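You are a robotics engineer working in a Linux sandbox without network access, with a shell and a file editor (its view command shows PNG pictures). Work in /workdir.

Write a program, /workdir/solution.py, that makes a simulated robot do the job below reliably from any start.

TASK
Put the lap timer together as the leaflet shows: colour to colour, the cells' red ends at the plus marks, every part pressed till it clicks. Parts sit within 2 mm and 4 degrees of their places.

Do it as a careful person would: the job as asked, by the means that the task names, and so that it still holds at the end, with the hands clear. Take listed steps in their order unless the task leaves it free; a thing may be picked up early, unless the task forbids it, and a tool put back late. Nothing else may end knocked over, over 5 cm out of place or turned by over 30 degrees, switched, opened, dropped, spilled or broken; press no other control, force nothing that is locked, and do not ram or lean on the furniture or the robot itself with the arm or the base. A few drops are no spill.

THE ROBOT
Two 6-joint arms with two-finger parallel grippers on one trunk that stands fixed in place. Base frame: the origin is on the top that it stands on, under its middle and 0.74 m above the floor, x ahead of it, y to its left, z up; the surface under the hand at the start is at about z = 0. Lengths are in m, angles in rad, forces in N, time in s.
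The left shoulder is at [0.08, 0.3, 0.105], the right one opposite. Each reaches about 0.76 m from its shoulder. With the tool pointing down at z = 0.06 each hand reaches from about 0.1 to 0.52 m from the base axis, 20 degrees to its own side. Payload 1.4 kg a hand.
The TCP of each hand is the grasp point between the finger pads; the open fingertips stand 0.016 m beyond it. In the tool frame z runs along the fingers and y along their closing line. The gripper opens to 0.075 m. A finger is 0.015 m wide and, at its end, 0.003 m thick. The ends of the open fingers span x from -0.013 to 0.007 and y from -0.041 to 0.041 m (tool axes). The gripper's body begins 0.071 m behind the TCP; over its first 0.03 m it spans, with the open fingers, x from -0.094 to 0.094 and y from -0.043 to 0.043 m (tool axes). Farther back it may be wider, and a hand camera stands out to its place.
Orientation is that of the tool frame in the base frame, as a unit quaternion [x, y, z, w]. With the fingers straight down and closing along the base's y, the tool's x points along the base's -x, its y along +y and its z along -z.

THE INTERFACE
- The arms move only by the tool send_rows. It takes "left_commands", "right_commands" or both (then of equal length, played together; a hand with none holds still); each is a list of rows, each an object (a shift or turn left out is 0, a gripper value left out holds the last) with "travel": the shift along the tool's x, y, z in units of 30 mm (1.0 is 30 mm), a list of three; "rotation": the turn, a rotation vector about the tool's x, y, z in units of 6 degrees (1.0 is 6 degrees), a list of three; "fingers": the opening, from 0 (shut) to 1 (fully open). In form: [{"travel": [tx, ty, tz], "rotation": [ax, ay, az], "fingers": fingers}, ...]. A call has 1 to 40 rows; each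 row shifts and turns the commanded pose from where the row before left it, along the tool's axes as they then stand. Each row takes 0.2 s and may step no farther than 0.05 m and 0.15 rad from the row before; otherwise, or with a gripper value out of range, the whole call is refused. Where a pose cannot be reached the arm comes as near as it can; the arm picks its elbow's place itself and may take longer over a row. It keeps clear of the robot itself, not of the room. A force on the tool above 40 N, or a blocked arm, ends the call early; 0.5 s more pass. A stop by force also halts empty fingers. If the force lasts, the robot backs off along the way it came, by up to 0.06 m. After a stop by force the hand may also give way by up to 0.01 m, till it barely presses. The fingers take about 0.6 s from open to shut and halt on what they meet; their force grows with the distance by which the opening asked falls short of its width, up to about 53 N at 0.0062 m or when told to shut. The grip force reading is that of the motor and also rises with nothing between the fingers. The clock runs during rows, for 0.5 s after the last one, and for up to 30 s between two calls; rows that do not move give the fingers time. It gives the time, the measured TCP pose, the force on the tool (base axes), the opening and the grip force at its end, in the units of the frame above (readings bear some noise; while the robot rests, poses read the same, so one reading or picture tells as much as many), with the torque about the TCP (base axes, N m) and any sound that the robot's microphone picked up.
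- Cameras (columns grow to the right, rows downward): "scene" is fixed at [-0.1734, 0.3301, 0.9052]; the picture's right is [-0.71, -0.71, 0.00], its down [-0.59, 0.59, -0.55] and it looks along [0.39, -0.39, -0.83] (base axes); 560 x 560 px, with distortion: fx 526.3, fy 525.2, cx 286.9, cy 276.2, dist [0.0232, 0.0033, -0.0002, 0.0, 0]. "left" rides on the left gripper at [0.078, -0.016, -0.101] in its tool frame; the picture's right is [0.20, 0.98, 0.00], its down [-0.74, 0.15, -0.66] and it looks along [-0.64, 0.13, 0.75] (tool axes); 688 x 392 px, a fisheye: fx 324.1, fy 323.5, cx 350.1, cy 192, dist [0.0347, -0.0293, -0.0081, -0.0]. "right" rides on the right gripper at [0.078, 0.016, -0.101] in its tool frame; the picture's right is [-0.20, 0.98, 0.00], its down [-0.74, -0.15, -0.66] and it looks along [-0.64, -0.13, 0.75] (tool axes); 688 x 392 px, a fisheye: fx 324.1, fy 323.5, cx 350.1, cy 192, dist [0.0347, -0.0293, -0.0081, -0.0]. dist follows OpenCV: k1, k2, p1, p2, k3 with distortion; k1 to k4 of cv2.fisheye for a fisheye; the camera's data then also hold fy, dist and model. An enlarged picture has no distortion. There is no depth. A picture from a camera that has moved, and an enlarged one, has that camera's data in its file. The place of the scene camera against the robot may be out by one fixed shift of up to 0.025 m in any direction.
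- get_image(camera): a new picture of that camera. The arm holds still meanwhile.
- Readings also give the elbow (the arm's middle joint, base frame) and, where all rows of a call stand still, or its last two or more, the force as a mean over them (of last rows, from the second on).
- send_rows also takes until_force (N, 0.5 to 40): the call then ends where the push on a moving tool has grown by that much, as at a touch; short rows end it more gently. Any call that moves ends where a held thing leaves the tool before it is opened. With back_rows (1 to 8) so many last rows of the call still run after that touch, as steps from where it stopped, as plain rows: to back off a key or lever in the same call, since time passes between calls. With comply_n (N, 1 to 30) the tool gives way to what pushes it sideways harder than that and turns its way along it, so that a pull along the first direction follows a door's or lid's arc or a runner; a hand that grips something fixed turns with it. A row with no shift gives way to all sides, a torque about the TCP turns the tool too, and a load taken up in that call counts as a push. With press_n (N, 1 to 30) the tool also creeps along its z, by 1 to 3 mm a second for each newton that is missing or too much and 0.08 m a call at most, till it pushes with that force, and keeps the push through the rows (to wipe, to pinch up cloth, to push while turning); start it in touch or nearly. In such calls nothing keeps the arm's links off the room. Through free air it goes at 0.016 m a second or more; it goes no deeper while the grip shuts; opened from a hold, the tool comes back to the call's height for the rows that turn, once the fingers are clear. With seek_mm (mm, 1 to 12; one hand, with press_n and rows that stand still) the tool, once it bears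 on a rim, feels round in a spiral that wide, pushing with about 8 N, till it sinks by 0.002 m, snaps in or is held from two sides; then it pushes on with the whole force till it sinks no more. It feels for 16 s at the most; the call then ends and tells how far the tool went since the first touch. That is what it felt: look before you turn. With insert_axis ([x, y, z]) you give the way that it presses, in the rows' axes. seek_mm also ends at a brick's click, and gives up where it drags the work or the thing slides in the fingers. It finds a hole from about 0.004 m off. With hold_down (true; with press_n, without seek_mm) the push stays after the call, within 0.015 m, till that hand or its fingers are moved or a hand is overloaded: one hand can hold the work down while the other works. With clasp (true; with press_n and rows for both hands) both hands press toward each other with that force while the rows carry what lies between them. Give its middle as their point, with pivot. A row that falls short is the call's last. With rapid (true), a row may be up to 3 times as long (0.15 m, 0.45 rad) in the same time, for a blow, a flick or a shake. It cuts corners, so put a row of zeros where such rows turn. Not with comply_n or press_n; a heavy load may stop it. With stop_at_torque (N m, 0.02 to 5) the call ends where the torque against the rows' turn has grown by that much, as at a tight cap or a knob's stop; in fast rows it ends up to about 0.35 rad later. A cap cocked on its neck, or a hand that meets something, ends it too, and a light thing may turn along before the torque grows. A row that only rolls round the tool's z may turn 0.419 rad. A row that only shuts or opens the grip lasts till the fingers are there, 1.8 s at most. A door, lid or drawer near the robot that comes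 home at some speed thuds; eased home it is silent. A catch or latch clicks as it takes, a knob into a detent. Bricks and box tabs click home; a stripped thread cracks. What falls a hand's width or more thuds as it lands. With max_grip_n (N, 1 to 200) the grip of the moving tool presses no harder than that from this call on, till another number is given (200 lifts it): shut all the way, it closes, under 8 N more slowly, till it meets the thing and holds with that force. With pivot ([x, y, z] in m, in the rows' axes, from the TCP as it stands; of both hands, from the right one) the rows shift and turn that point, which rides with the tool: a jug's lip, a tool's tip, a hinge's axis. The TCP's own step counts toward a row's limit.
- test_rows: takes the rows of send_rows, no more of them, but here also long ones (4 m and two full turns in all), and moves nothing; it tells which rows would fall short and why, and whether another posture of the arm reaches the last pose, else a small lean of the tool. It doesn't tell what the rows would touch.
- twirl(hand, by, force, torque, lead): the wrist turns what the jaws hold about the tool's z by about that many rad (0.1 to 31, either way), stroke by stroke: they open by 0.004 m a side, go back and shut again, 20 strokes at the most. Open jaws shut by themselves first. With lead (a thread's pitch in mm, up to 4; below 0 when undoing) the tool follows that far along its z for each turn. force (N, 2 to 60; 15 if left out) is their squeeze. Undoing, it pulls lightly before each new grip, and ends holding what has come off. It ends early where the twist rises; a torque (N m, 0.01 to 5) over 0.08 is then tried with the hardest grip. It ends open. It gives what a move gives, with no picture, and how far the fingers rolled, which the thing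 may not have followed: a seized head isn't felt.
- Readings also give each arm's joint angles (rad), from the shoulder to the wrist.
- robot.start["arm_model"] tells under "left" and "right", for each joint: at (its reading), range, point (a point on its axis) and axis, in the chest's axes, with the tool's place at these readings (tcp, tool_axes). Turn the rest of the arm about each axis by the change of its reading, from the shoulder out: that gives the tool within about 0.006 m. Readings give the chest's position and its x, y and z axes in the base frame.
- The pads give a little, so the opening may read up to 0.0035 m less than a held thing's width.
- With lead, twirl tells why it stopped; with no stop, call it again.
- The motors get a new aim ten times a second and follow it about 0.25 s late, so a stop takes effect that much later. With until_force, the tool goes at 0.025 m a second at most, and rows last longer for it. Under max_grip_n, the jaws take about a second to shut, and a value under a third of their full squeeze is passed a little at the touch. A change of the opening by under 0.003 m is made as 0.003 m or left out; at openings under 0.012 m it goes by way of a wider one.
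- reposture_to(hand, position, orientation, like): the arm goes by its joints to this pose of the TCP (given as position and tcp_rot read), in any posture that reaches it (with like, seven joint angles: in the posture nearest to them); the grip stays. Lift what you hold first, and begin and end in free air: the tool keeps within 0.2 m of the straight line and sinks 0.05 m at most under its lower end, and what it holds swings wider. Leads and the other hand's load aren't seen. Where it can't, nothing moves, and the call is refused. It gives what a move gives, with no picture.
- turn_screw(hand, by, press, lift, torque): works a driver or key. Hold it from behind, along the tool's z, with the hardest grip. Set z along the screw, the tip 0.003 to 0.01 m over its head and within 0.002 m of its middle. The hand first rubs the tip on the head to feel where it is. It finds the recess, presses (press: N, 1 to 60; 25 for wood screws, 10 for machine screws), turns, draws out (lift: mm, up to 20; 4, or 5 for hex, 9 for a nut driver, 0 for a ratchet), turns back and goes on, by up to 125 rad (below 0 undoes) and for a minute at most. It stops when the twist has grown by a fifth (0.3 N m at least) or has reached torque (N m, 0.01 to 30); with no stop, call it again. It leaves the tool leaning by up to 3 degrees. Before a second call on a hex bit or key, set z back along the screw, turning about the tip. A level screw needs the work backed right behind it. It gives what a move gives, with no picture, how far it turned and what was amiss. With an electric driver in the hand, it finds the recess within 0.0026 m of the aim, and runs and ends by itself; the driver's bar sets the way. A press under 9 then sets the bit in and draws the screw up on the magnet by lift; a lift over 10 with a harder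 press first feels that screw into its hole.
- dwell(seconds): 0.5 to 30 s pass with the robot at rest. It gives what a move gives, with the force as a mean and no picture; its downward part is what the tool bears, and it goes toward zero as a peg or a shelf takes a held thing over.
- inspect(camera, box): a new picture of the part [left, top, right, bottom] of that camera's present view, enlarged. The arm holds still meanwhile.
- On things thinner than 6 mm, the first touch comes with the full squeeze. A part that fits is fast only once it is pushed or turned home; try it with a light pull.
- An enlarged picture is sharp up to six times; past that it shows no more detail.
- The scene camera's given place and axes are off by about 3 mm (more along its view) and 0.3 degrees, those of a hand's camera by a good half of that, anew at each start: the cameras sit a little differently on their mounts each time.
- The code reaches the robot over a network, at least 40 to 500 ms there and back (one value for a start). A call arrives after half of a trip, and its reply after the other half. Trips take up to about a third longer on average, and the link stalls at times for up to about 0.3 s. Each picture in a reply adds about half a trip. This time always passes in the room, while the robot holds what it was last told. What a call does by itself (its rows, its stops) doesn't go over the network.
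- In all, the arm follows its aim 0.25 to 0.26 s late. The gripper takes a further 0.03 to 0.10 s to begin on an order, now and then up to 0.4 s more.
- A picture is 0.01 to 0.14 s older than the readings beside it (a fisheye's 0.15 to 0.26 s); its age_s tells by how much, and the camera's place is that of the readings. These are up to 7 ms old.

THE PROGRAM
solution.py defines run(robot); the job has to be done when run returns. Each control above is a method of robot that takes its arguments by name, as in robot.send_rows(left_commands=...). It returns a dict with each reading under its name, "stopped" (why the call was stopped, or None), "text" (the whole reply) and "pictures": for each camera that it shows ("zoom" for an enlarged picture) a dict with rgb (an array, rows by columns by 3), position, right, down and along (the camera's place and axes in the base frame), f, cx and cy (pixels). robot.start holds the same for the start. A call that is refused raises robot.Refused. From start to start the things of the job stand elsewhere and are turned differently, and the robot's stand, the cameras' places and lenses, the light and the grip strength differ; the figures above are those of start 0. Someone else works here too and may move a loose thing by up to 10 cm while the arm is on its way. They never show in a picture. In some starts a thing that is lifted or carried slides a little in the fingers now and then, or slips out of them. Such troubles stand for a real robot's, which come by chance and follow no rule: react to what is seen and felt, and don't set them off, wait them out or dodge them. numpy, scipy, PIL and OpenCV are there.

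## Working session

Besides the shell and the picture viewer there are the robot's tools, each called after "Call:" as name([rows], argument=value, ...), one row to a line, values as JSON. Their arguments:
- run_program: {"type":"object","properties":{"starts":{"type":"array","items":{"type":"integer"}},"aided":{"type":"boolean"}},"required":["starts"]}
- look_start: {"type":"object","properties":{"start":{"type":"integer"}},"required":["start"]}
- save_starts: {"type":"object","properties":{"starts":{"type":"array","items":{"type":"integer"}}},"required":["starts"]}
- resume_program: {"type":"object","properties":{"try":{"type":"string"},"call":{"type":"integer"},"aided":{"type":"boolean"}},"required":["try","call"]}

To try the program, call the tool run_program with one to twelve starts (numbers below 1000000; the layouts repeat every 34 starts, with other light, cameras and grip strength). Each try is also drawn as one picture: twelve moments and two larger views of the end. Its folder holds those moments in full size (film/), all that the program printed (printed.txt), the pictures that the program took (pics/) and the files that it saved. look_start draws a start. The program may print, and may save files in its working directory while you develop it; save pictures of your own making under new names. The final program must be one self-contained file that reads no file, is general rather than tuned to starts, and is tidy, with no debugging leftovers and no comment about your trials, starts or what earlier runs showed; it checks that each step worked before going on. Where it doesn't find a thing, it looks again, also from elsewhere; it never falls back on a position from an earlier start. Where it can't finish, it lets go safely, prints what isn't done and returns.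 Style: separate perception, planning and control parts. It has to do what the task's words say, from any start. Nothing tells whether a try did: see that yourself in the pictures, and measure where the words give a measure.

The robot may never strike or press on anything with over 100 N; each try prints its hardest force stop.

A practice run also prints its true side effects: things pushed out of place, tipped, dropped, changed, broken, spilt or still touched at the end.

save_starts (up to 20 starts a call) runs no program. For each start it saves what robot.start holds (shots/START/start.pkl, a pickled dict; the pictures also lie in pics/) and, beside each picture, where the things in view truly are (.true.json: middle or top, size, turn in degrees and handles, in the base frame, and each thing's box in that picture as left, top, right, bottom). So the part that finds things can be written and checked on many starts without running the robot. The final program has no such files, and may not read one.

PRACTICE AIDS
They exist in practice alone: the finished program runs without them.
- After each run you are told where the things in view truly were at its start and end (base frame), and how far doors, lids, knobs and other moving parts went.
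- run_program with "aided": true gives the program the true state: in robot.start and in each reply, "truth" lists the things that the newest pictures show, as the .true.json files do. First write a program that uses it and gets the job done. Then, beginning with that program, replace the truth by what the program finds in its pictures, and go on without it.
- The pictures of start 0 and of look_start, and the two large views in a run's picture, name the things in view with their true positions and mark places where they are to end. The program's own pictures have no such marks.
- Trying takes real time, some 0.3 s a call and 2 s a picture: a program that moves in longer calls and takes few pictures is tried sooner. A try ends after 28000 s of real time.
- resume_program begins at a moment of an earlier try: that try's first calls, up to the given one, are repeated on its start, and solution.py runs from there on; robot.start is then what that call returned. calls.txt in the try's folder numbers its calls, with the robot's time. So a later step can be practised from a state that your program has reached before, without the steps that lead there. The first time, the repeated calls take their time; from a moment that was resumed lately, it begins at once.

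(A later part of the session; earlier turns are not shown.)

View /workdir/v/sh.png

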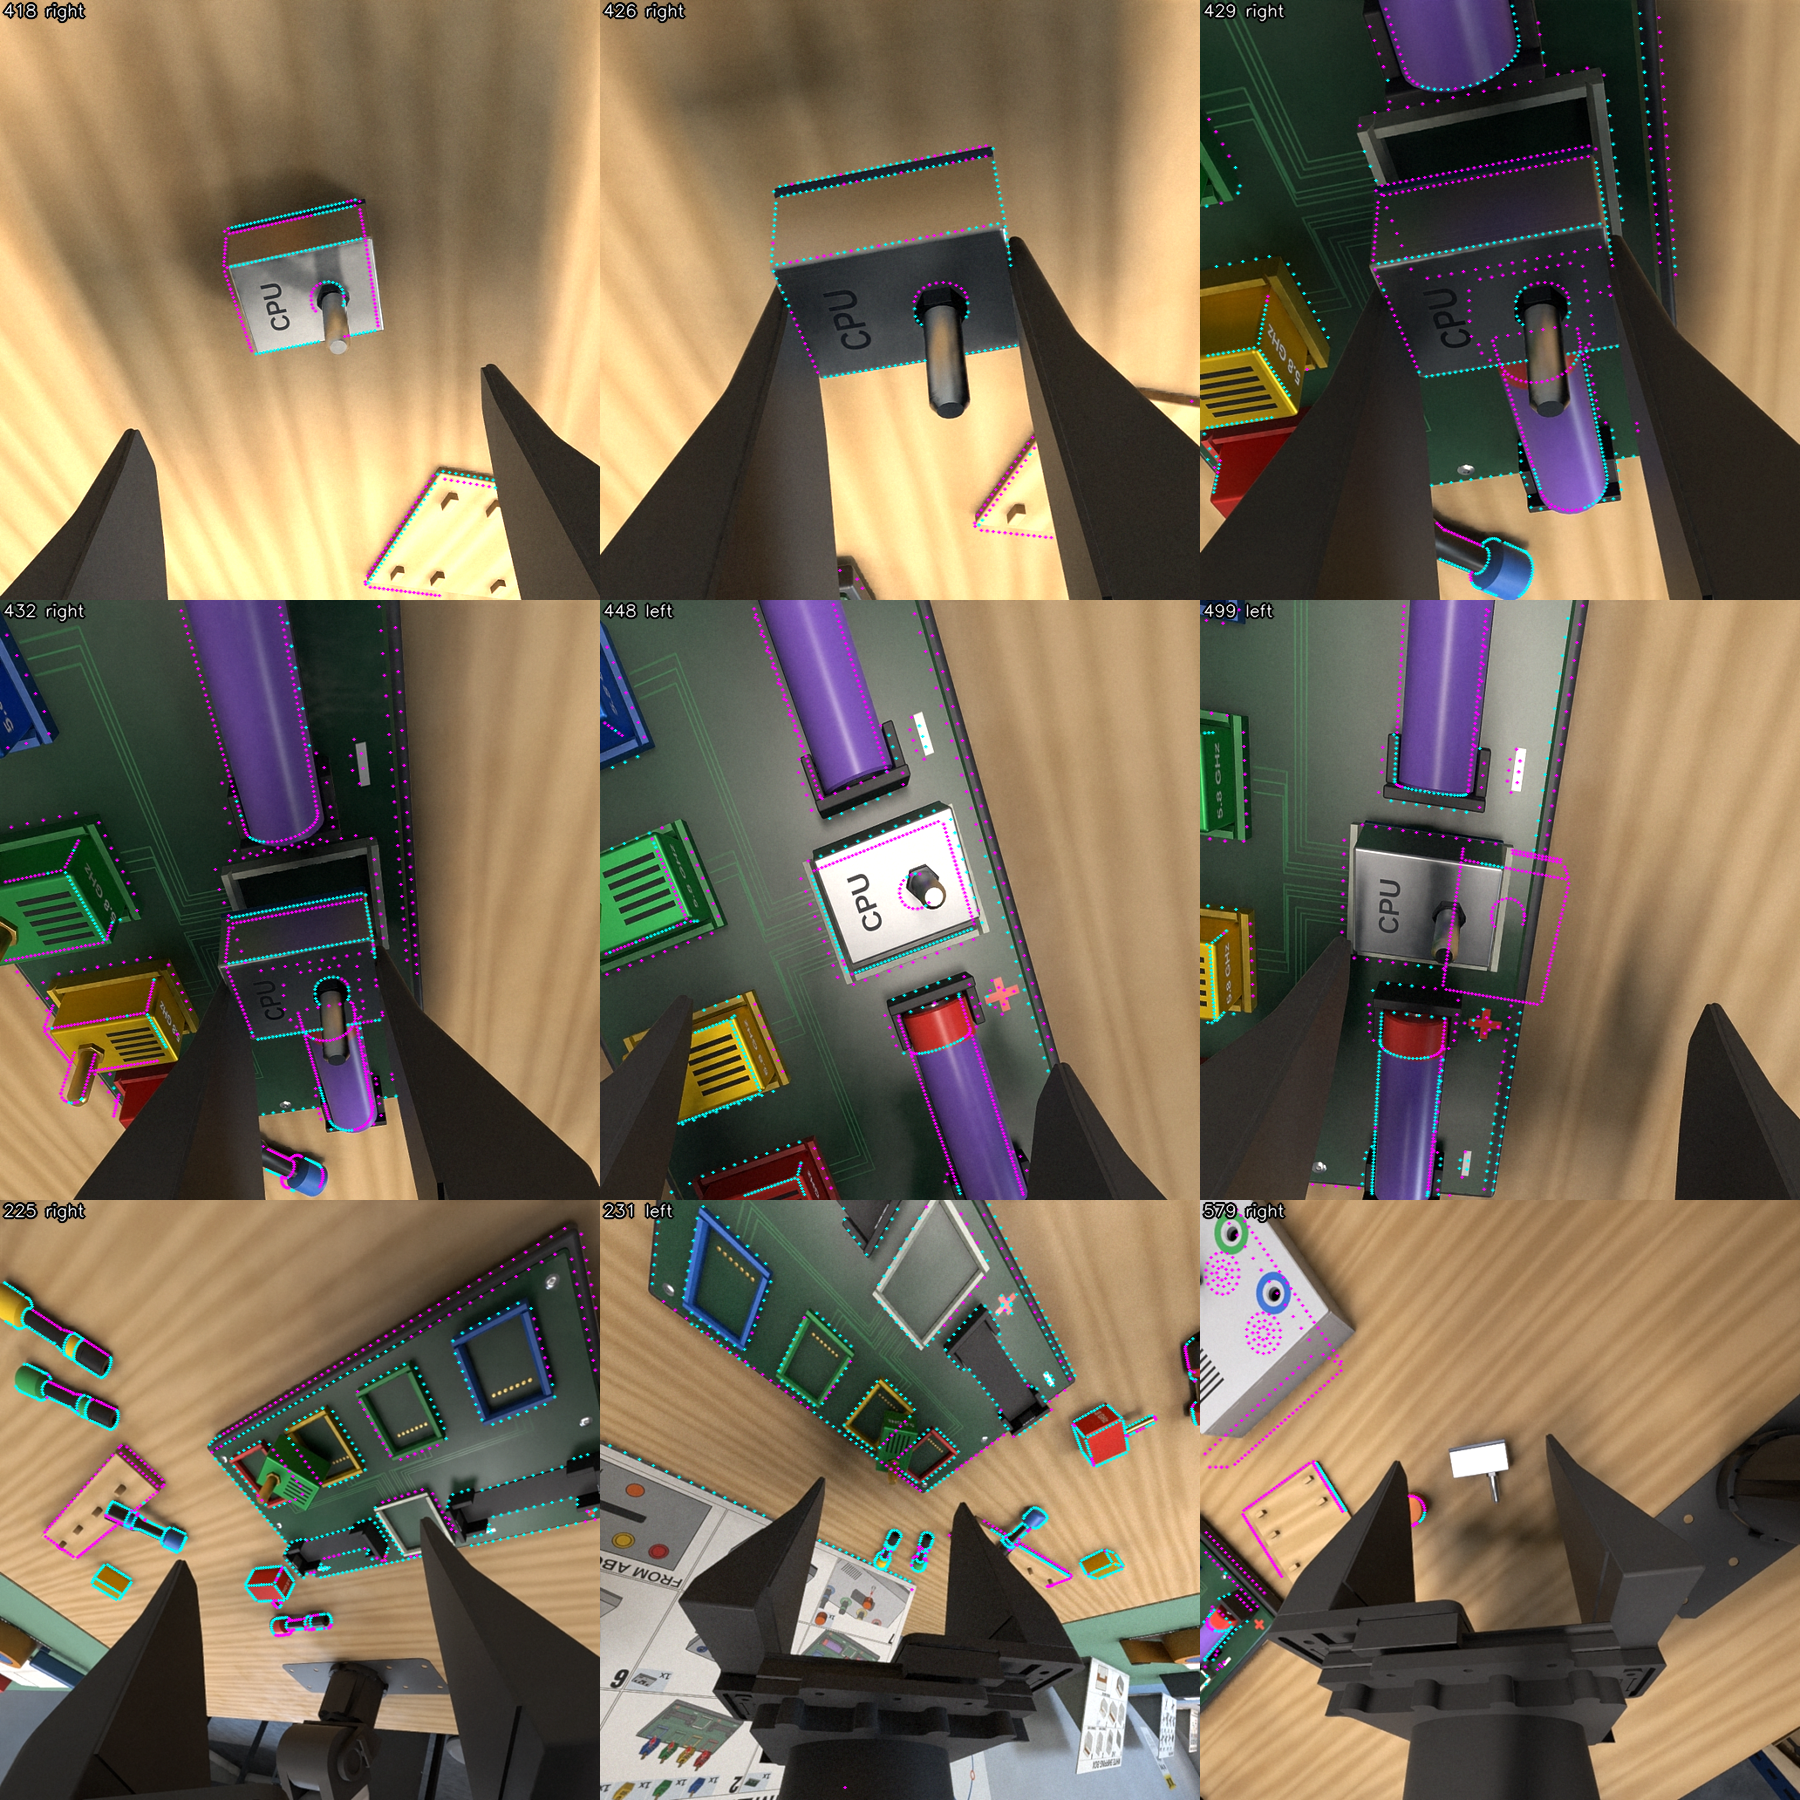

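```bash
cd /workdir && cat src/a_geometry.py src/b_things.py
```

```text
import contextlib
import functools
import itertools

import cv2
import numpy as np
from scipy.optimize import least_squares
from scipy.spatial import ConvexHull
from scipy.spatial.transform import Rotation

cv2.setNumThreads(1)

MM = 1e-3
DEG = np.pi / 180
X, Y, Z = np.eye(3)


# ======================================================================================
# Geometry: poses are 4 x 4 matrices, lengths are in m unless a name or note says mm
# ======================================================================================

def turn(vector):
    return cv2.Rodrigues(np.asarray(vector, float))[0]


def turn_vector(rotation):
    return Rotation.from_matrix(rotation[:3, :3]).as_rotvec()


def pose_of(rotation=np.eye(3), position=(0, 0, 0)):
    pose = np.eye(4)
    pose[:3, :3], pose[:3, 3] = rotation, position
    return pose


def shift(vector):
    return pose_of(position=vector)


def spin(vector):
    return pose_of(turn(vector))


def spin_about(point, vector):
    return shift(point) @ spin(vector) @ shift(-point)


def flat_pose(x, y, angle):
    return pose_of(turn(angle * Z), (x, y, 0))


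def inverse(poses):
    result = np.zeros(np.shape(poses))
    result[..., :3, :3] = np.swapaxes(poses[..., :3, :3], -1, -2)
    result[..., :3, 3:] = -result[..., :3, :3] @ poses[..., :3, 3:]
    result[..., 3, 3] = 1
    return result


def carry(poses, points):
    """Points (one, or an array of them) as placed by a pose or by each of many poses."""
    points = np.asarray(points, float)
    origin = poses[..., :3, 3] if points.ndim == 1 else poses[..., None, :3, 3]
    return points @ np.swapaxes(poses[..., :3, :3], -1, -2) + origin


def spins(axis, angles):
    """Poses that turn by each of these angles about the x (0), y (1) or z (2) axis."""
    poses = np.zeros(np.shape(angles) + (4, 4)) + np.eye(4)
    i, j = (axis + 1) % 3, (axis + 2) % 3
    poses[..., i, i] = poses[..., j, j] = np.cos(angles)
    poses[..., j, i] = np.sin(angles)
    poses[..., i, j] = -poses[..., j, i]
    return poses


def raised(poses, height):
    return shift(height * Z) @ poses


def over(pose, heights):
    return np.array([raised(pose, height) for height in heights])


def evenly(count):
    return np.arange(count) * 2 * np.pi / count


def unit(vectors):
    vectors = np.asarray(vectors, float)
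    return vectors / np.maximum(np.linalg.norm(vectors, axis=-1, keepdims=True), 1e-12)


def length(vector):
    return float(np.linalg.norm(vector))


def nudged(pose, twist):
    """The pose shifted by twist[:3] and turned about its own origin by twist[3:] (outer axes)."""
    return pose_of(turn(twist[3:]) @ pose[:3, :3], pose[:3, 3] + twist[:3])


def difference(pose, reference):
    """The twist that takes the reference to the pose."""
    return np.r_[pose[:3, 3] - reference[:3, 3], turn_vector(pose[:3, :3] @ reference[:3, :3].T)]


def turn_between(a, b):
    """The least turn, as a vector, that takes direction a to direction b."""
    axis = np.cross(a, b)
    return unit(axis) * np.arctan2(length(axis), np.dot(a, b))


def angle_between(a, b):
    return length(turn_between(a, b))


def frame_from(z_axis, x_hint):
    z_axis = unit(z_axis)
    y_axis = unit(np.cross(z_axis, x_hint))
    return np.stack([np.cross(y_axis, z_axis), y_axis, z_axis], -1)


def between(start, end, share):
    return nudged(start, share * difference(end, start))


def gaps_to_segment(points, start, end):
    """Distances from points to a segment; all three may be arrays of matching shape."""
    span, offset = end - start, points - start
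    along = np.clip(np.sum(offset * span, -1) / np.maximum(np.sum(span * span, -1), 1e-12), 0, 1)
    return np.linalg.norm(offset - along[..., None] * span, axis=-1)


def heading(vector):
    return float(np.arctan2(vector[1], vector[0]))


def wrapped(angle):
    return (angle + np.pi) % (2 * np.pi) - np.pi


# name: hue and half its spread (degrees), least and most saturation, least and most brightness
COLOURS = {
    "red": (0, 13, 0.45, 2.0, 0.12, 2.0),
    "orange": (22, 9, 0.66, 2.0, 0.15, 2.0),
    "yellow": (51, 14, 0.56, 2.0, 0.12, 2.0),
    "green": (130, 28, 0.50, 2.0, 0.08, 2.0),
    "blue": (214, 18, 0.45, 2.0, 0.10, 2.0),
    "purple": (268, 22, 0.30, 2.0, 0.12, 2.0),
    "navy": (218, 25, 0.25, 2.0, 0.04, 2.0),
    "brass": (42, 14, 0.53, 2.0, 0.08, 2.0),
    "board": (135, 55, -1.0, 2.0, 0.06, 2.0),
    "black": (0, 999, -1.0, 2.0, -1.0, 0.36),
    "white": (0, 999, -1.0, 0.25, 0.25, 2.0),
    "grey": (0, 999, -1.0, 0.26, 0.12, 2.0),
    "wood": (33, 10, 0.26, 0.60, 0.15, 2.0),
    "steel": (0, 999, -1.0, 2.0, -1.0, 2.0),
    "any": (0, 999, -1.0, 2.0, -1.0, 2.0),
    "shaded red": (3, 15, 0.45, 2.0, 0.10, 2.0),
    "shaded yellow": (45, 18, 0.62, 2.0, 0.12, 2.0),
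    "shaded green": (118, 42, 0.46, 2.0, 0.06, 2.0),
    "shaded blue": (214, 24, -1.0, 2.0, 0.08, 2.0),
    "shaded purple": (272, 28, -1.0, 2.0, 0.10, 2.0),
    "shaded navy": (0, 999, -1.0, 0.40, -1.0, 0.52),
}
GLARING = {  # as above, for a face that mirrors a lamp
    "red": (2, 14, 0.2, 2.0, 0.7, 2.0),
    "yellow": (56, 9, 0.16, 2.0, 0.75, 2.0),
    "green": (125, 40, 0.16, 2.0, 0.6, 2.0),
    "blue": (208, 26, 0.2, 2.0, 0.6, 2.0),
    "purple": (275, 32, 0.16, 2.0, 0.65, 2.0),
}
COLOUR_INDEX = {name: i for i, name in enumerate(COLOURS)}
COLOUR_TABLE = np.array(list(COLOURS.values()), np.float32)
GLARE_TABLE = np.array([GLARING.get(name.split()[-1], limits) for name, limits in COLOURS.items()], np.float32)
GREY, STEEL, ANY = (COLOUR_INDEX[name] for name in ("grey", "steel", "any"))
SHADED = np.array([COLOUR_INDEX.get(f"shaded {name}", index) for name, index in COLOUR_INDEX.items()])


class Solid:
    """A convex piece of one colour. Its edges are sought in pictures only if it is `traced`."""

    def __init__(self, colour, points, traced=True, bevel=0.0, creases=False):
        self.colour, self.traced, self.bevel, self.creases = colour, traced, bevel * MM, creases
        self.points = np.asarray(points, float) * MM
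        self.profile = None
        hull = ConvexHull(self.points)
        self.planes = hull.equations[np.unique(hull.equations.round(6), axis=0, return_index=True)[1]]
        self.edges = []
        for face, neighbours in enumerate(hull.neighbors):
            for corner, other in enumerate(neighbours):
                normals = hull.equations[[face, other], :3]
                if face < other and normals[0] @ normals[1] < 0.999:
                    self.edges.append([*self.points[np.delete(hull.simplices[face], corner)], *normals])


def block(colour, xs, ys, zs, **options):
    """A box between these bounds (mm)."""
    return Solid(colour, list(itertools.product(xs, ys, zs)), **options)


def rod(colour, radii, zs, at=(0, 0), **options):
    """A cylinder or cone along z (mm)."""
    radii = np.broadcast_to(radii, 2)
    solid = Solid(colour, [(at[0] + 1.01 * r * np.cos(a), at[1] + 1.01 * r * np.sin(a), z)
                           for r, z in zip(radii, zs) for a in evenly(16)], **options)
    solid.profile, solid.edges = np.r_[at, radii, zs] * MM, []
    return solid


class Shape:
    """A rigid thing made of solids."""

    def __init__(self, solids):
        self.solids = solids
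        self.points = np.vstack([s.points for s in solids])
        self.middle = (self.points.min(0) + self.points.max(0)) / 2
        self.radius = float(np.linalg.norm(self.points - self.middle, axis=1).max())
        self.planes = np.vstack([s.planes for s in solids])
        self.starts = np.cumsum([0] + [len(s.planes) for s in solids[:-1]])
        self.plane_owner = np.repeat(np.arange(len(solids)), [len(s.planes) for s in solids])
        self.colours = np.array([COLOUR_INDEX[s.colour] for s in solids])
        owned = [(i, e) for i, s in enumerate(solids) if s.traced for e in s.edges]
        self.edge_owner = np.array([i for i, _ in owned], int)
        self.edges = np.array([e for _, e in owned]).reshape(-1, 4, 3)

    def cast(self, eye, rays):
        """Distance to the first solid along each ray from the eye, and which solid that is."""
        depth, which = np.full(len(rays), np.inf), np.full(len(rays), -1)
        offset = self.middle - eye
        near = np.linalg.norm(np.cross(unit(rays), offset), axis=1) < self.radius
        if near.any():
            slope = (self.planes[:, :3] @ rays[near].T).astype(np.float32)
            slope[slope == 0] = 1e-9
            t = -(self.planes[:, :3] @ eye + self.planes[:, 3]).astype(np.float32)[:, None] / slope
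            enter = np.maximum.reduceat(np.where(slope < 0, t, -np.inf), self.starts)
            leave = np.minimum.reduceat(np.where(slope > 0, t, np.inf), self.starts)
            enter[(enter >= leave) | (enter <= 0)] = np.inf
            depth[near], which[near] = enter.min(0), enter.argmin(0)
        return depth, np.where(np.isfinite(depth), which, -1)

    def tints(self, pose, eye, rays, depth, which):
        """The colours that rays meet. Faces that don't look up take their light from the table;
        steel is grey where it mirrors the room above, else of any colour."""
        spots = carry(inverse(pose), eye + rays * depth[:, None])
        heights = np.where(self.plane_owner == which[:, None], spots @ self.planes[:, :3].T + self.planes[:, 3], -1)
        normals = self.planes[heights.argmax(1), :3] @ pose[:3, :3].T
        rising = rays[:, 2] - 2 * np.sum(rays * normals, 1) * normals[:, 2]
        colours = self.colours[which]
        return np.where(colours == STEEL, np.where(rising > 0.15, GREY, ANY),
                        np.where(normals[:, 2] < 0.3, SHADED[colours], colours))

    def contour(self, eye, spacing):
        """Points on the edges that may show from the eye, their directions, owners and crease flags."""
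        found = []
        if len(self.edges):
            a, b, n1, n2 = self.edges.transpose(1, 0, 2)
            facing = (np.sum(n1 * (eye - a), 1) > 0).astype(int) + (np.sum(n2 * (eye - a), 1) > 0)
            wanted = np.array([s.creases for s in self.solids])[self.edge_owner]
            keep = (facing == 1) | ((facing == 2) & wanted)
            seen = np.linalg.norm(np.cross(b - a, unit(a - eye)), axis=1)
            counts = np.where(keep, np.round(seen / spacing), 0).astype(int)
            e = np.repeat(np.arange(len(a)), counts)
            along = (np.arange(len(e)) - (np.cumsum(counts) - counts)[e] + 1) / (counts[e] + 1)
            points, tangents = a[e] + along[:, None] * (b - a)[e], unit(b - a)[e]
            outward = (n1 + n2)[e]
            graze = unit(np.cross(tangents, points - eye))
            graze *= np.sign(np.sum(graze * outward, 1))[:, None]
            graze = np.where((facing[e] == 1)[:, None], graze, unit(outward))
            bevel = np.array([s.bevel for s in self.solids])[self.edge_owner[e], None]
            found.append((points + bevel * (graze - outward), tangents, self.edge_owner[e], facing[e] == 2))
        for index, solid in enumerate(self.solids):
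            if solid.traced and solid.profile is not None:
                points, tangents = rod_contour(solid, eye, spacing)
                found.append((points, tangents, np.full(len(points), index), np.zeros(len(points), bool)))
        return [np.concatenate(column) for column in zip(*found)]


def rod_contour(solid, eye, spacing):
    """The two flanks of a rod and the parts of its rims that border its outline."""
    x, y, r0, r1, z0, z1 = solid.profile
    local = eye - (x, y, 0)
    taper = (r1 - r0) / (z1 - z0)
    reach = r0 + taper * (local[2] - z0)
    points, tangents = [np.zeros((0, 3))], [np.zeros((0, 3))]
    if abs(reach) < length(local[:2]):
        for side in (-1, 1):
            a = heading(local) + side * np.arccos(reach / length(local[:2]))
            radial = np.array([np.cos(a), np.sin(a), 0])
            ends = np.array([r0 * radial + z0 * Z, r1 * radial + z1 * Z])
            count = int(round(length(np.cross(ends[1] - ends[0], unit(local))) / spacing))
            points.append(ends[0] + np.outer(np.arange(1, count + 1) / (count + 1), ends[1] - ends[0]))
            tangents.append(np.tile(unit(ends[1] - ends[0]), (count, 1)))
    for r, z, cap in ((r0, z0, -Z), (r1, z1, Z)):
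        a = evenly(max(8, int(2 * np.pi * r / spacing)))
        radial = np.column_stack([np.cos(a), np.sin(a), 0 * a])
        rim, tangent = r * radial + z * Z, np.cross(Z, radial)
        graze = unit(np.cross(tangent, rim - local))
        graze *= np.sign(np.sum(graze * (radial + cap), 1))[:, None]
        keep = (radial @ local > reach) != ((local[2] - z) * cap[2] > 0)
        if solid.creases:
            keep |= radial @ local > reach
        points.append((rim + solid.bevel * (graze - radial - cap))[keep])
        tangents.append(tangent[keep])
    return np.vstack(points) + (x, y, 0), np.vstack(tangents)


# ======================================================================================
# The things of the job (mm). The timer's axes: x along it from red to blue, y from the
# cells toward the receivers, z up.
# ======================================================================================

SOCKET_X = {"red": -72, "yellow": -24, "green": 24, "blue": 72}
HOLDER_X = (-62, 62)
PLATE, FLOOR, RIM, LID_HEIGHT = 13.0, 16.0, 22.3, 30.0
FAR_ROW, NEAR_ROW, PIN_ROW, SHAFT_ROW = 34, -34, 42, -40


def timer_base():
    def mark(colour, x, half_x, half_y):
        return block(colour, (x - half_x, x + half_x), (-54.2 - half_y, -54.2 + half_y), (FLOOR, FLOOR + 0.1))

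    solids = [block("black", (-105, 105), (-66, 66), (3, PLATE), bevel=2),
              block("board", (-101.4, 101.4), (-62.4, 62.4), (PLATE, FLOOR)),
              block("white", (-17.4, 17.4), (NEAR_ROW - 21.4, NEAR_ROW + 21.4), (FLOOR, RIM))]
    for colour, x in SOCKET_X.items():
        solids.append(block(colour, (x - 14.4, x + 14.4), (FAR_ROW - 20.4, FAR_ROW + 20.4), (FLOOR, RIM)))
    for x in HOLDER_X:
        solids += [mark("red", x + 26, 5.2, 1.3), mark("red", x + 26, 1.3, 5.2), mark("white", x - 26, 5.2, 1.3),
                   block("black", (x - 36, x + 36), (NEAR_ROW - 9.6, NEAR_ROW + 9.6), (FLOOR, FLOOR + 1))]
        for end in (-1, 1):
            solids.append(block("black", (x + 33 * end, x + 36 * end), (NEAR_ROW - 12.2, NEAR_ROW + 12.2),
                                (FLOOR, 30.8)))
            solids += [block("black", (x + 22 * end, x + 33 * end), (NEAR_ROW + 9.6 * k, NEAR_ROW + 12.2 * k),
                             (FLOOR, 26.9)) for k in (-1, 1)]
    return Shape(solids)


def leaflet_stand():
    def sheet(colour, half_width, low, high, front, back, **options):
        up, behind = np.array([0, 0.5, 0.866]), np.array([0, 0.866, -0.5])
        return Solid(colour, [(x, -96.5, 2) + s * up + t * behind for x in (-half_width, half_width)
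                              for s in (low, high) for t in (front, back)], **options)

    return Shape([sheet("white", 210, 0, 304, 0, 3), sheet("any", 204, 6, 298, -0.1, 0, traced=False),
                  block("grey", (-210, 210), (-94, 96.5), (0, 2), traced=False)])


BASE, LEAFLET = timer_base(), leaflet_stand()
PEG_BLOCK = Shape([block("wood", (-105, 105), (-20, 20), (0, 8), creases=True),
                   *(rod("wood", 3, (8, 22), (x, 0)) for x in SOCKET_X.values())])
CELL_REST = Shape([block("wood", (-40, 40), (-46, 46), (0, 4), creases=True),
                   *(rod("wood", 3, (4, 8), spot) for spot in itertools.product((-28, 28), (-37, -15, 15, 37)))])

PINCH = np.array([2, 0, 10]) * MM  # the point of the tool that is brought to a part's grip point
FINGERTIP = np.array([2, 0, 16.3]) * MM


class Grip:
    """The tool's pose in a part's axes, the width that it spans, and whether it may seat the part."""

    def __init__(self, pose, width, seats):
        self.pose, self.width, self.seats = pose, width, seats


def grips(closing, point, width, leans, seats=False, top=Z):
    """Grips across one axis; they come from the part's top, leaning about that axis by these degrees."""
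    found = []
    for lean, flip in itertools.product(leans, (1, -1)):
        along = turn(lean * DEG * closing) @ -top
        rotation = frame_from(along, np.cross(flip * closing, along))
        found.append(Grip(pose_of(rotation, np.array(point) * MM - rotation @ PINCH), width * MM, seats))
    return found


class Kind:
    """A sort of part: its shape, tell-tale colours, ways to lie (its upward axis) and grips.

    It may be set down in the first `placings` ways, and let go up to `topple` degrees short of them.
    `entry` is how far above its seat it first meets the timer, `button` where it is pressed from above (mm)."""

    def __init__(self, name, solids, keys, ups, grips, entry, button, placings=1, topple=0, round=False):
        self.name, self.shape, self.keys, self.grips = name, Shape(solids), keys, grips
        self.entry, self.placings, self.topple, self.round = entry * MM, placings, topple, round
        self.button = np.array(button) * MM
        self.rests = [self.lying(unit(up)) for up in ups]

    def lying(self, up):
        """The pose in which it rests on the table with this axis upward and its middle over the origin."""
        rotation = turn(turn_between(up, Z) if up[2] > -0.999 else np.pi * X)
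        middle = rotation @ self.shape.middle
        return pose_of(rotation, (-middle[0], -middle[1], -(self.shape.points @ rotation[2]).min()))


ALL_ROUND, FROM_ABOVE, FROM_THE_SIDES = range(-170, 181, 10), range(-20, 21, 10), (-110, -90, -70, 70, 90, 110)


def receiver(colour):
    solids = [block(colour, (-11, 11), (-17, 17), (0, 22), bevel=1, creases=True),
              rod("brass", 3, (22, 42), (0, 8), bevel=2), rod("brass", 4, (22, 24), (0, 8), traced=False),
              block("any", (-7, 7), (-14, -1), (22, 22.1), traced=False)]
    return Kind(f"{colour} receiver", solids, [colour], [Z, X, -X, Y, -Y],
                grips(X, (0, 0, 17.5), 22, FROM_ABOVE, True) + grips(Y, (0, 0, 17.5), 34, FROM_ABOVE, True)
                + grips(Y, (0, 0, 11), 34, ALL_ROUND) + grips(X, (0, 0, 11), 22, ALL_ROUND)
                + grips(Z, (0, -9, 11), 22, FROM_THE_SIDES, top=Y),
                entry=RIM - FLOOR, button=(0, -5, 22), placings=3, topple=20)


def aerial(colour):
    solids = [rod("black", 6.9, (0, 16), bevel=0.3), rod(colour, 6.9, (16, 22)), rod("black", (6.9, 4.8), (22, 29)),
              rod("black", 4.8, (29, 48)), rod(colour, (5.5, 9), (48, 51)), rod(colour, 9, (51, 66), bevel=2.5)]
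    return Kind(f"{colour} aerial", solids, [colour], [X + 0.04 * Z, Z, -Z],
                grips(Y, (0, 0, 57), 18, range(0, 71, 5), True) + grips(Y, (0, 0, 57), 18, range(80, 181, 10))
                + grips(Y, (0, 0, 14), 14, range(70, 131, 10)) + grips(Y, (0, 0, 38), 9.6, range(70, 111, 20)),
                entry=14, button=(0, 0, 66), round=True)


def lid():
    top = LID_HEIGHT
    solids = [block("grey", (-105, 105), (-66, 66), (0, top), bevel=1, creases=True),
              block("black", (-31.6, 31.6), (-6.6, 6.6), (top, 47.8), bevel=2),
              rod("any", 4, (top, top + 0.15), (0, SHAFT_ROW))]
    for colour, x in SOCKET_X.items():
        solids += [rod(colour, 12.75, (top, top + 0.05), (x, PIN_ROW)), rod("grey", 8, (top, top + 0.1), (x, PIN_ROW)),
                   rod("any", 4, (top, top + 0.15), (x, PIN_ROW))]
    solids += [block("any", (x - 32, x + 32), (-58, -22), (top, top + 0.1), traced=False) for x in (-64, 64)]
    return Kind("lid", solids, [], [Z], grips(Y, (0, 0, 40), 13, range(-30, 31, 10), True), entry=20,
                button=(0, 0, 47.8))


RECEIVERS = {colour: receiver(colour) for colour in SOCKET_X}
AERIALS = {colour: aerial(colour) for colour in SOCKET_X}
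LID = lid()
CELL = Kind("cell", [rod("purple", 9.05, (-32.5, 21.2), bevel=0.8), rod("red", 9.05, (21.2, 32), bevel=0.8)],
            ["purple"], [X, Z, -Z],
            [grip for z in (0, -9, 9) for grip in grips(Y, (0, 0, z), 18, range(60, 121, 10), True)]
            + [grip for z in (-22, 22) for grip in grips(Y, (0, 0, z), 18, range(0, 181, 15))],
            entry=14, button=(-9, 0, 0), topple=20, round=True)
PROCESSOR = Kind("processor",
                 [block("steel", (-13.7, 13.7), (-17.7, 17.7), (2, 18.6), bevel=0.6, creases=True),
                  block("navy", (-14, 14), (-18, 18), (0, 2), bevel=0.2),
                  rod("steel", 3, (20.8, 40), (0, 6), traced=False), rod("black", 4.2, (18.6, 20.8), (0, 6))],
                 ["grey", "navy"], [Z, X, -X, Y, -Y],
                 grips(X, (0, 0, 16.5), 28, FROM_ABOVE, True) + grips(Y, (0, 0, 16.5), 36, FROM_ABOVE, True)
                 + grips(Y, (0, 0, 11), 36, ALL_ROUND) + grips(X, (0, 0, 11), 28, ALL_ROUND)
                 + grips(Z, (0, -11, 9.3), 18.6, FROM_THE_SIDES, top=Y),
                 entry=RIM - FLOOR, button=(0, -7, 18.6), placings=3, topple=20)
KNOB = Kind("knob", [rod("orange", 11, (0, 15.8), bevel=1.2, creases=True),
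                     rod("black", 3.4, (-0.1, 0), traced=False)],
            ["orange"], [Z, X, -Z], grips(Y, (0, 0, 10), 22, range(0, 31, 10), True)
            + grips(Y, (0, 0, 8), 22, range(40, 181, 10)),
            entry=12, button=(0, 0, 15.8), placings=2, topple=20, round=True)
SMALL_KINDS = [CELL, KNOB, *RECEIVERS.values(), *AERIALS.values(), PROCESSOR]
GROUNDS = [PEG_BLOCK, CELL_REST, BASE, LID.shape]  # what a small part may lie on


class Part:
    """One part of the timer: its seat in the timer's axes, and what is known of its whereabouts."""

    def __init__(self, kind, x, y, z, rotation=np.eye(3)):
        self.kind, self.seat = kind, pose_of(rotation, np.array([x, y, z]) * MM)
        self.pose = None
        self.state = "loose"  # then "held", "placed" (on its seat but not yet home) and "seated"
        self.troubles = self.takings = self.presses = 0


def leaflet_steps():
    """The leaflet's steps in their order; each is a list of parts."""
    deck = PLATE + LID_HEIGHT + 1
    return [[Part(RECEIVERS[colour], x, FAR_ROW, FLOOR) for colour, x in SOCKET_X.items()],
            [Part(CELL, x, NEAR_ROW, FLOOR + 10, turn(Y * np.pi / 2)) for x in HOLDER_X],
            [Part(PROCESSOR, 0, NEAR_ROW, FLOOR, turn(Z * np.pi))],
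            [Part(LID, 0, 0, PLATE)],
            [Part(AERIALS[colour], x, PIN_ROW, deck) for colour, x in SOCKET_X.items()],
            [Part(KNOB, 0, SHAFT_ROW, deck)]]
```

```bash
cd /workdir && cat src/c_arms.py src/h_space.py
```

```text
# ======================================================================================
# The robot's own build
# ======================================================================================

MIRROR = {"left": -1, "right": 1}
UPPER_ARM, FOREARM, WRIST, FOREARM_BEND = 0.264, 0.2522, 0.0739, -0.2403
SHOULDER, WRIST_TO_TCP = np.array([0.02, 0, 0.105]), np.array([0.044, 0, 0.1664])
LOWEST = np.array([-2.583, -1.536, 0.035, -1.536, 0.035, -2.059])
HIGHEST = np.array([3.019, 2.059, 3.054, 1.536, 3.107, 2.059])
RESTING = np.array([0, -0.85, 1.97, 1.1, np.pi / 2, 0])
FULL_OPENING = 0.075


def foot_of(side):
    return np.array([0.06, -0.3 * MIRROR[side], 0])


def chain(side, joints):
    """In the axes of the arm's foot: shoulder, elbow, forearm's end and wrist, and the tool's pose."""
    q = np.moveaxis(joints, -1, 0)
    mirror, swing = MIRROR[side], spins(2, MIRROR[side] * q[0])
    slopes = np.stack([q[1], q[1] + q[2] + FOREARM_BEND, q[1] + q[2] + q[3]], -1)
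    steps = np.stack([np.sin(slopes), 0 * slopes, np.cos(slopes)], -1) * [[UPPER_ARM], [FOREARM], [WRIST]]
    knuckles = SHOULDER + np.concatenate([0 * steps[..., :1, :], np.cumsum(steps, -2)], -2)
    knuckles = knuckles @ np.swapaxes(swing[..., :3, :3], -1, -2)
    tool = swing @ spins(1, slopes[..., 2]) @ spins(0, mirror * (q[4] - np.pi / 2)) @ spins(2, mirror * q[5])
    tool[..., :3, 3] = knuckles[..., 3, :] + tool[..., :3, :3] @ WRIST_TO_TCP
    return knuckles, tool


def unchain(side, tools):
    """The joint angles for tool poses given in the axes of the arm's foot; NaN where out of reach."""
    wrist = carry(tools, -WRIST_TO_TCP)
    swing = np.arctan2(wrist[..., 1], wrist[..., 0])
    local = spins(2, -swing) @ tools
    slope = np.arctan2(local[..., 0, 2], local[..., 2, 2]) % (2 * np.pi)
    out = np.hypot(wrist[..., 0], wrist[..., 1]) - SHOULDER[0] - WRIST * np.sin(slope)
    up = wrist[..., 2] - SHOULDER[2] - WRIST * np.cos(slope)
    cosine = (out ** 2 + up ** 2 - UPPER_ARM ** 2 - FOREARM ** 2) / (2 * UPPER_ARM * FOREARM)
    bend = np.where(np.abs(cosine) < 1, np.arccos(np.clip(cosine, -1, 1)), np.nan)
    lift = np.arctan2(out, up) - np.arctan2(FOREARM * np.sin(bend), UPPER_ARM + FOREARM * cosine)
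    mirror, elbow = MIRROR[side], bend - FOREARM_BEND
    return np.stack([mirror * swing, lift, elbow, slope - lift - elbow,
                     np.pi / 2 - mirror * np.arcsin(np.clip(local[..., 1, 2], -1, 1)),
                     mirror * np.arctan2(local[..., 1, 0], local[..., 1, 1])], -1)


class Build:
    """An arm as it truly stands: the pose of its foot, and by how much its joints' readings are off."""

    def __init__(self, side, foot, offsets):
        self.side, self.foot, self.offsets = side, foot, offsets

    def joints(self, tools):
        return unchain(self.side, inverse(self.foot) @ tools)

    def tool(self, joints):
        return self.foot @ chain(self.side, joints)[1]

    def knuckles(self, joints):
        return carry(self.foot, chain(self.side, joints)[0])

    def true_pose(self, reading):
        return self.tool(unchain(self.side, shift(-foot_of(self.side)) @ reading) + self.offsets)

    def reading(self, tools):
        return shift(foot_of(self.side)) @ chain(self.side, self.joints(tools) - self.offsets)[1]

    def slack(self, joints):
        """How far the joints are from the ends of their ranges, from a straight elbow and from a wrist
        right over the shoulder; negative when out of reach."""
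        low, high = LOWEST + np.maximum(self.offsets, 0), HIGHEST + np.minimum(self.offsets, 0)
        room = np.minimum(joints - low, high - joints)
        room[..., 2] -= 0.3
        wrist = chain(self.side, joints * [0, 1, 1, 1, 1, 1])[0][..., 3, :]
        return np.nan_to_num(np.minimum(room.min(-1), 5 * (wrist[..., 0] - 0.045)), nan=-1.0)


@functools.cache
def gripper_shape(opening):
    """The fingers as their own camera sees them."""
    half = opening / MM / 2
    outline = [(7.3, 16.3, 3.3), (-3.3, 16.3, 3.3), (8.5, -8, 8.5), (-25, -8, 8.5)]
    root = [(8.5, -8, 8.5), (-25, -8, 8.5), (10, -56, 26), (-70, -56, 26)]
    solids = [Solid("any", [(x, side * (half + k * thick), z) for x, z, thick in piece for k in (0, 1)], traced=False)
              for side in (-1, 1) for piece in (outline, root)]
    reach = max(43, half + 26)
    return Shape(solids + [block("any", (-96, 10), (-reach, reach), (-90, -54), traced=False)])


def bar(start, end, radius):
    """A shape and its pose that stand for a round bar between two points."""
    axis = end - start
    return (Shape([rod("any", radius / MM, (-radius / MM, (length(axis) + radius) / MM), traced=False)]),
            pose_of(frame_from(axis, X + 0.3 * Y), start))


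def arm_bars(build, joints):
    """The arm's links and its hand as bars: start, end and radius."""
    shoulder, elbow, forearm_end, wrist = build.knuckles(joints)
    hand = [((-44, 0, -166), (-44, 0, -90), 45), ((0, 0, -112), (92, 16 * MIRROR[build.side], -112), 22),
            ((-44, -35, -72), (-44, 35, -72), 58), ((-10, -40, -20), (-10, 40, -20), 38)]
    return ([(foot_of(build.side), shoulder, 0.046), (shoulder, elbow, 0.045), (elbow, forearm_end, 0.05),
             (forearm_end, wrist, 0.055)]
            + [(*carry(build.tool(joints), np.array([a, b]) * MM), radius * MM) for a, b, radius in hand])


POST = [(0 * Z, 0.06 * Z, 0.04), (0.06 * Z, np.array([-0.13, 0, 0.47]), 0.025)]
STANDS = [(Shape([rod("any", 48, (0, 36), traced=False), rod("any", 36, (36, 80), traced=False)]), np.eye(4))]
STANDS += [(Shape([block("any", (-37, 37), (-102, 102), (0, 4), traced=False)]), shift(foot_of(side)))
           for side in MIRROR]


# ======================================================================================
# Planning: free space, paths through it, and places to look from
# ======================================================================================

def spaced(low, high, step):
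    return np.linspace(low, high, int(np.ceil((high - low) / step)) + 1)


def effort_between(start, end):
    return np.abs((end - start) * [2, 2, 1.5, 1, 1, 0.7]).max(-1)


def posture_line(corners):
    return np.vstack([np.linspace(a, b, int(effort_between(a, b) / 0.05) + 2) for a, b in zip(corners, corners[1:])])


@functools.cache
def finger_probes(width, opening):
    """Points of the tool on the fingers' ends, and in the room that they sweep in shutting to a width."""
    sections = (16, -3, 3), (9, -9, 4.6), (2, -16, 6.2), (-8, -25, 8.5), (-20, -35, 13)
    return np.array([(x * MM, side * y, z * MM) for z, back, thick in sections for x in spaced(back, 7.5, 7)
                     for y in (width / 2, opening / 2 + thick * MM) for side in (-1, 1)])


@functools.cache
def body_probes(side, opening):
    """Points of the tool on the fingers' roots, the gripper's body and its camera."""
    half = opening / MM / 2
    reach = max(43, half + 26)
    points = [(x, k * y, -37) for x in spaced(-50, 9, 15) for y in (half, half + 18) for k in (-1, 1)]
    points += itertools.product(spaced(-96, 10, 16), spaced(-reach, reach, 16), [-55])
    points += itertools.product((-96, 10), spaced(-reach, reach, 30), (-72, -90))
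    points += itertools.product((-95, -70), (-20, 0, 20), [-110])
    points += [(-44 + 30 * np.cos(a), 30 * np.sin(a), z) for a in evenly(8) for z in (-110, -140, -170, -200)]
    points += itertools.product(spaced(10, 70, 15), (-12, 12), [-107])
    points += itertools.product((73, 89, 105), 16 * MIRROR[side] + np.array([-16, 0, 16]), (-96, -128))
    return np.array(points) * MM


def hand_probes(side, opening, load=None):
    return np.vstack([body_probes(side, opening), finger_probes(opening, opening)] + ([] if load is None else [load]))


@functools.cache
def hand_balls(side, opening):
    """Balls (middle and radius) that fill the hand."""
    half = opening / MM / 2
    pairs = (0, half - 5, 5, 10), (-15, half - 2, -25, 29), (-78, max(half, 20) + 2, -72, 26), (-5, half + 2, -72, 25)
    return MM * np.array([(x, k * y, z, radius) for x, y, z, radius in pairs for k in (-1, 1)]
                         + [(89, 16 * MIRROR[side], -112, 20), (45, 0, -112, 20), (-44, 0, -110, 42)])


@functools.cache
def shape_probes(shape):
    """Points all over the box that holds a shape."""
    low, high = shape.points.min(0), shape.points.max(0)
    return np.array(list(itertools.product(*(spaced(a, b, 0.02) for a, b in zip(low, high)))))


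class Terrain:
    """The height of all that stands on the table, as maps in which it is widened by several margins (mm).

    Walls rise from the table's far and right edges."""

    CELL, CORNER, CELLS, MARGINS = 2 * MM, np.array([-0.5, -1.1]), np.array([750, 1100]), (0, 4, 8, 20, 50)

    def __init__(self, things, table):
        self.table, heights = table, np.full(self.CELLS, 2, np.float32)
        (_, right), (far, _) = self.cells(table)
        heights[:far, right:] = 0
        for shape, pose in things:
            for solid in shape.solids:
                self.stamp(heights, solid, pose)
        self.maps = {0: heights}
        for step in range(1, self.MARGINS[-1] // 2 + 1):
            heights = cv2.dilate(heights, cv2.getStructuringElement(step % 2, (3, 3)))
            if 2 * step in self.MARGINS:
                self.maps[2 * step] = heights

    def cells(self, points):
        return np.clip(((points[..., :2] - self.CORNER) / self.CELL + 0.5).astype(np.int32), 0, self.CELLS - 1)

    def stamp(self, heights, solid, pose):
        points = carry(pose, solid.points)
        (i0, j0), (i1, j1) = self.cells(points.min(0) - self.CELL), self.cells(points.max(0) + self.CELL)
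        spots = np.stack(np.mgrid[i0:i1 + 1, j0:j1 + 1], -1) * self.CELL + self.CORNER - pose[:2, 3]
        normals = solid.planes[:, :3] @ pose[:3, :3].T
        rise = np.where(np.abs(normals[:, 2]) < 1e-4, 1e-4, normals[:, 2])
        levels = (MM * np.hypot(*normals[:, :2].T) - solid.planes[:, 3] - spots @ normals[:, :2].T) / rise + pose[2, 3]
        top, bottom = levels[..., rise > 0].min(-1), levels[..., rise < 0].max(-1)
        window = heights[i0:i1 + 1, j0:j1 + 1]
        np.maximum(window, np.where(top > bottom, np.minimum(top, points[:, 2].max()), 0), out=window)

    def height(self, points, margin):
        cells = self.cells(points)
        return self.maps[margin][cells[..., 0], cells[..., 1]]

    def gap(self, points, margin):
        """For each set of points, the least height of one of them over what lies within the margin of it."""
        return (points[..., 2] - self.height(points, margin)).min(-1)

    def wall_gap(self, points):
        return np.minimum(self.table[1, 0] - points[..., 0], points[..., 1] - self.table[0, 1]).min(-1)

    def fall_risk(self, points):
        """For each set of points, how bad it would be if a thing there fell: from high, onto others, or off the table."""
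        middle = points.mean(-2)
        inside = np.minimum(middle[..., :2] - self.table[0], self.table[1] - middle[..., :2]).min(-1)
        return points[..., 2].min(-1) / 0.04 + 2 * (self.height(middle, 20) > 0.01) + np.maximum(0.16 - inside, 0) / 0.02


class Space:
    """The room that one arm has, among the things on the table and the robot's other parts."""

    def __init__(self, build, terrain, bars):
        self.build, self.terrain, self.side = build, terrain, build.side
        self.bars = [np.array(column) for column in zip(*bars)]

    def arm_gap(self, joints, tools, opening, load=None):
        """How far the links are from the things, and the links, the hand and its load from the robot itself."""
        shoulder, elbow, forearm_end, wrist = np.moveaxis(self.build.knuckles(joints), -2, 0)
        links = np.stack([elbow, (2 * elbow + forearm_end) / 3, (elbow + 2 * forearm_end) / 3, forearm_end, wrist], 1)
        balls = hand_balls(self.side, opening)
        if load is not None:
            balls = np.vstack([balls, [(*point, 0.012) for point in load[::1 + len(load) // 50]]])
        hand, radii = carry(tools, balls[:, :3]), balls[:, 3]
        starts, ends, thickness = self.bars
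        others = gaps_to_segment(np.hstack([links, hand])[:, :, None], starts, ends) - thickness
        column = gaps_to_segment(hand, foot_of(self.side), shoulder[:, None]) - 0.046
        upper_arm = gaps_to_segment(hand, shoulder[:, None], elbow[:, None]) - 0.034
        forearm = gaps_to_segment(hand, elbow[:, None], forearm_end[:, None]) - 0.035
        return np.minimum.reduce([self.terrain.gap(links, 50) - 0.05, self.terrain.wall_gap(links) - 0.085,
                                  (others.min(2) - np.r_[np.full(5, 0.045), radii]).min(1),
                                  (np.minimum.reduce([column, upper_arm, forearm]) - radii).min(1)])

    def stance_costs(self, tools, opening):
        """What it costs to hold each of these tool poses, the fingers' ends aside; infinite where it can't be."""
        joints = self.build.joints(tools)
        slack, costs = self.build.slack(joints), np.full(len(tools), np.inf)
        chosen = np.flatnonzero(slack > 0.04)
        body = carry(tools[chosen], body_probes(self.side, opening))
        fits = self.terrain.gap(body, 8) > 4 * MM
        chosen, body = chosen[fits], body[fits]
        gap = self.arm_gap(joints[chosen], tools[chosen], opening)
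        cramped = (np.clip(1 - self.terrain.gap(body, 20) / 0.015, 0, 1) + np.clip(1 - gap / 0.02, 0, 1)
                   + np.clip(1 - slack[chosen] / 0.2, 0, 1))
        costs[chosen] = np.where(gap > 0, 0.4 * cramped, np.inf)
        return costs

    def is_clear(self, tools, opening, load=None):
        return self.terrain.gap(carry(tools, hand_probes(self.side, opening, load)), 8) > 8 * MM

    def clear_above(self, tool, height, opening, load=None):
        """The lowest pose, at least this high over a tool pose, in which the hand and its load are well clear."""
        tools = over(tool, height + np.arange(0, 0.09, 0.01))
        clear = self.is_clear(tools, opening, load) & np.isfinite(self.stance_costs(tools, opening))
        return tools[clear.argmax()] if clear.any() else None

    def paths(self, start, goal, opening, load=None):
        """Free ways between two postures as lists of postures, the best first. The load is a set of tool points."""
        lift, probes = np.eye(6)[1], hand_probes(self.side, opening, load)
        simple = [(start - a * lift, goal - b * lift) for a, b in itertools.product((0, 0.12, 0.3, 0.6), repeat=2)]
        random = np.random.default_rng(0).normal(size=(120, 2, 6)) * 0.3 + [0, -0.4, 0, 0, 0, 0]
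        families = [(posture_line([start, *detour, goal]) for detour in detours)
                    for detours in (simple, [start, goal] + random, (start + goal) / 2 + 1.5 * random)]
        if load is not None:
            families[0] = itertools.chain(families[0], self.low_ways(start, goal, probes))
        for family in families:
            found = [(self.passage_cost(joints, probes, opening, load), joints) for joints in family]
            yield from (joints for cost, joints in sorted(found, key=lambda entry: entry[0])[:3] if np.isfinite(cost))

    def low_ways(self, start, goal, probes):
        """Ways that bend to one side or the other and rise only over what lies in their path."""
        first, last = self.build.tool(np.array([start, goal]))
        span = (last - first)[:3, 3]
        for bend in (0, -0.05, 0.05, -0.1, 0.1, -0.17, 0.17):
            count = 3 + int(max((length(span) + 2 * abs(bend)) / 0.012, effort_between(start, goal) / 0.05))
            shares = np.linspace(0, 1, count)[:, None]
            tools = self.build.tool(start + shares * (goal - start))
            tools[:, :3, 3] = first[:3, 3] + shares * span + bend * np.sin(np.pi * shares) * unit(np.cross(Z, span))
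            needs = np.clip(0.016 - self.terrain.gap(carry(tools, probes), 20), 0, 0.2)
            tools[:, 2, 3] += (needs - 0.005 * count * np.abs(shares - shares.T)).max(1)
            yield np.vstack([start, self.build.joints(tools), goal])

    def passage_cost(self, joints, probes, opening, load):
        """A price on a way's length and risks; no posture may be worse off than the ends are, nor touch anything."""
        if self.build.slack(joints).min() < min(self.build.slack(joints[[0, -1]]).min(), 0.02):
            return np.inf
        tools = self.build.tool(joints)
        points = carry(tools, probes)
        for gap, least in ((self.terrain.gap(points, 8), 5 * MM), (self.arm_gap(joints, tools, opening, load), 0)):
            if gap.min() < min(gap[0] - MM, gap[-1] - MM, least):
                return np.inf
        steps, wide = effort_between(joints[:-1], joints[1:]), self.terrain.gap(points, 20)
        if load is None:
            price, wide = steps.sum(), np.minimum(wide, points[..., 2].min(1) - 0.04) - 0.01
        else:
            price = steps @ (1 + self.terrain.fall_risk(carry(tools[1:], load)))
        return price + 0.4 * np.sum(np.clip(0.6 - wide / 0.025, 0, 1) ** 2 + np.clip(1 - gap / 0.015, 0, 1) ** 2)

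    def viewpoints(self, mount, target, distance, screens):
        """Postures that show a point from about this distance, with the lines of sight and the costs."""
        tilts = [0 * X] + [tilt * DEG * turn(a * Z) @ X for tilt in (14, 28, 42, 56) for a in evenly(12)]
        rolls = spin(np.pi * X) @ spins(2, evenly(18))
        frames = np.concatenate([spin(tilt) @ rolls for tilt in tilts])
        stretches = np.repeat((0.8, 1, 1.3, 1.8), len(frames))
        frames = np.tile(frames, (4, 1, 1))
        sights = frames[:, :3, 2].copy()
        frames[:, :3, 3] = target - sights * (distance * stretches)[:, None]
        tools = frames @ spins(0, -18 * DEG) @ inverse(mount)
        costs = self.stance_costs(tools, FULL_OPENING) + 3 * np.abs(np.log(stretches)) + 5 * (1 + sights[:, 2])
        chosen = np.flatnonzero(np.isfinite(costs))
        hand = carry(tools[chosen], hand_probes(self.side, FULL_OPENING))
        chosen = chosen[(self.terrain.gap(hand, 20) > 0.01) & (hand[..., 2].min(1) > 0.06)]
        for shape, pose in screens:
            depth, _ = shape.cast(carry(inverse(pose), target + 0.01 * Z), -sights[chosen] @ pose[:3, :3])
            chosen = chosen[depth > distance * stretches[chosen]]
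        return self.build.joints(tools[chosen]), sights[chosen], costs[chosen]
```

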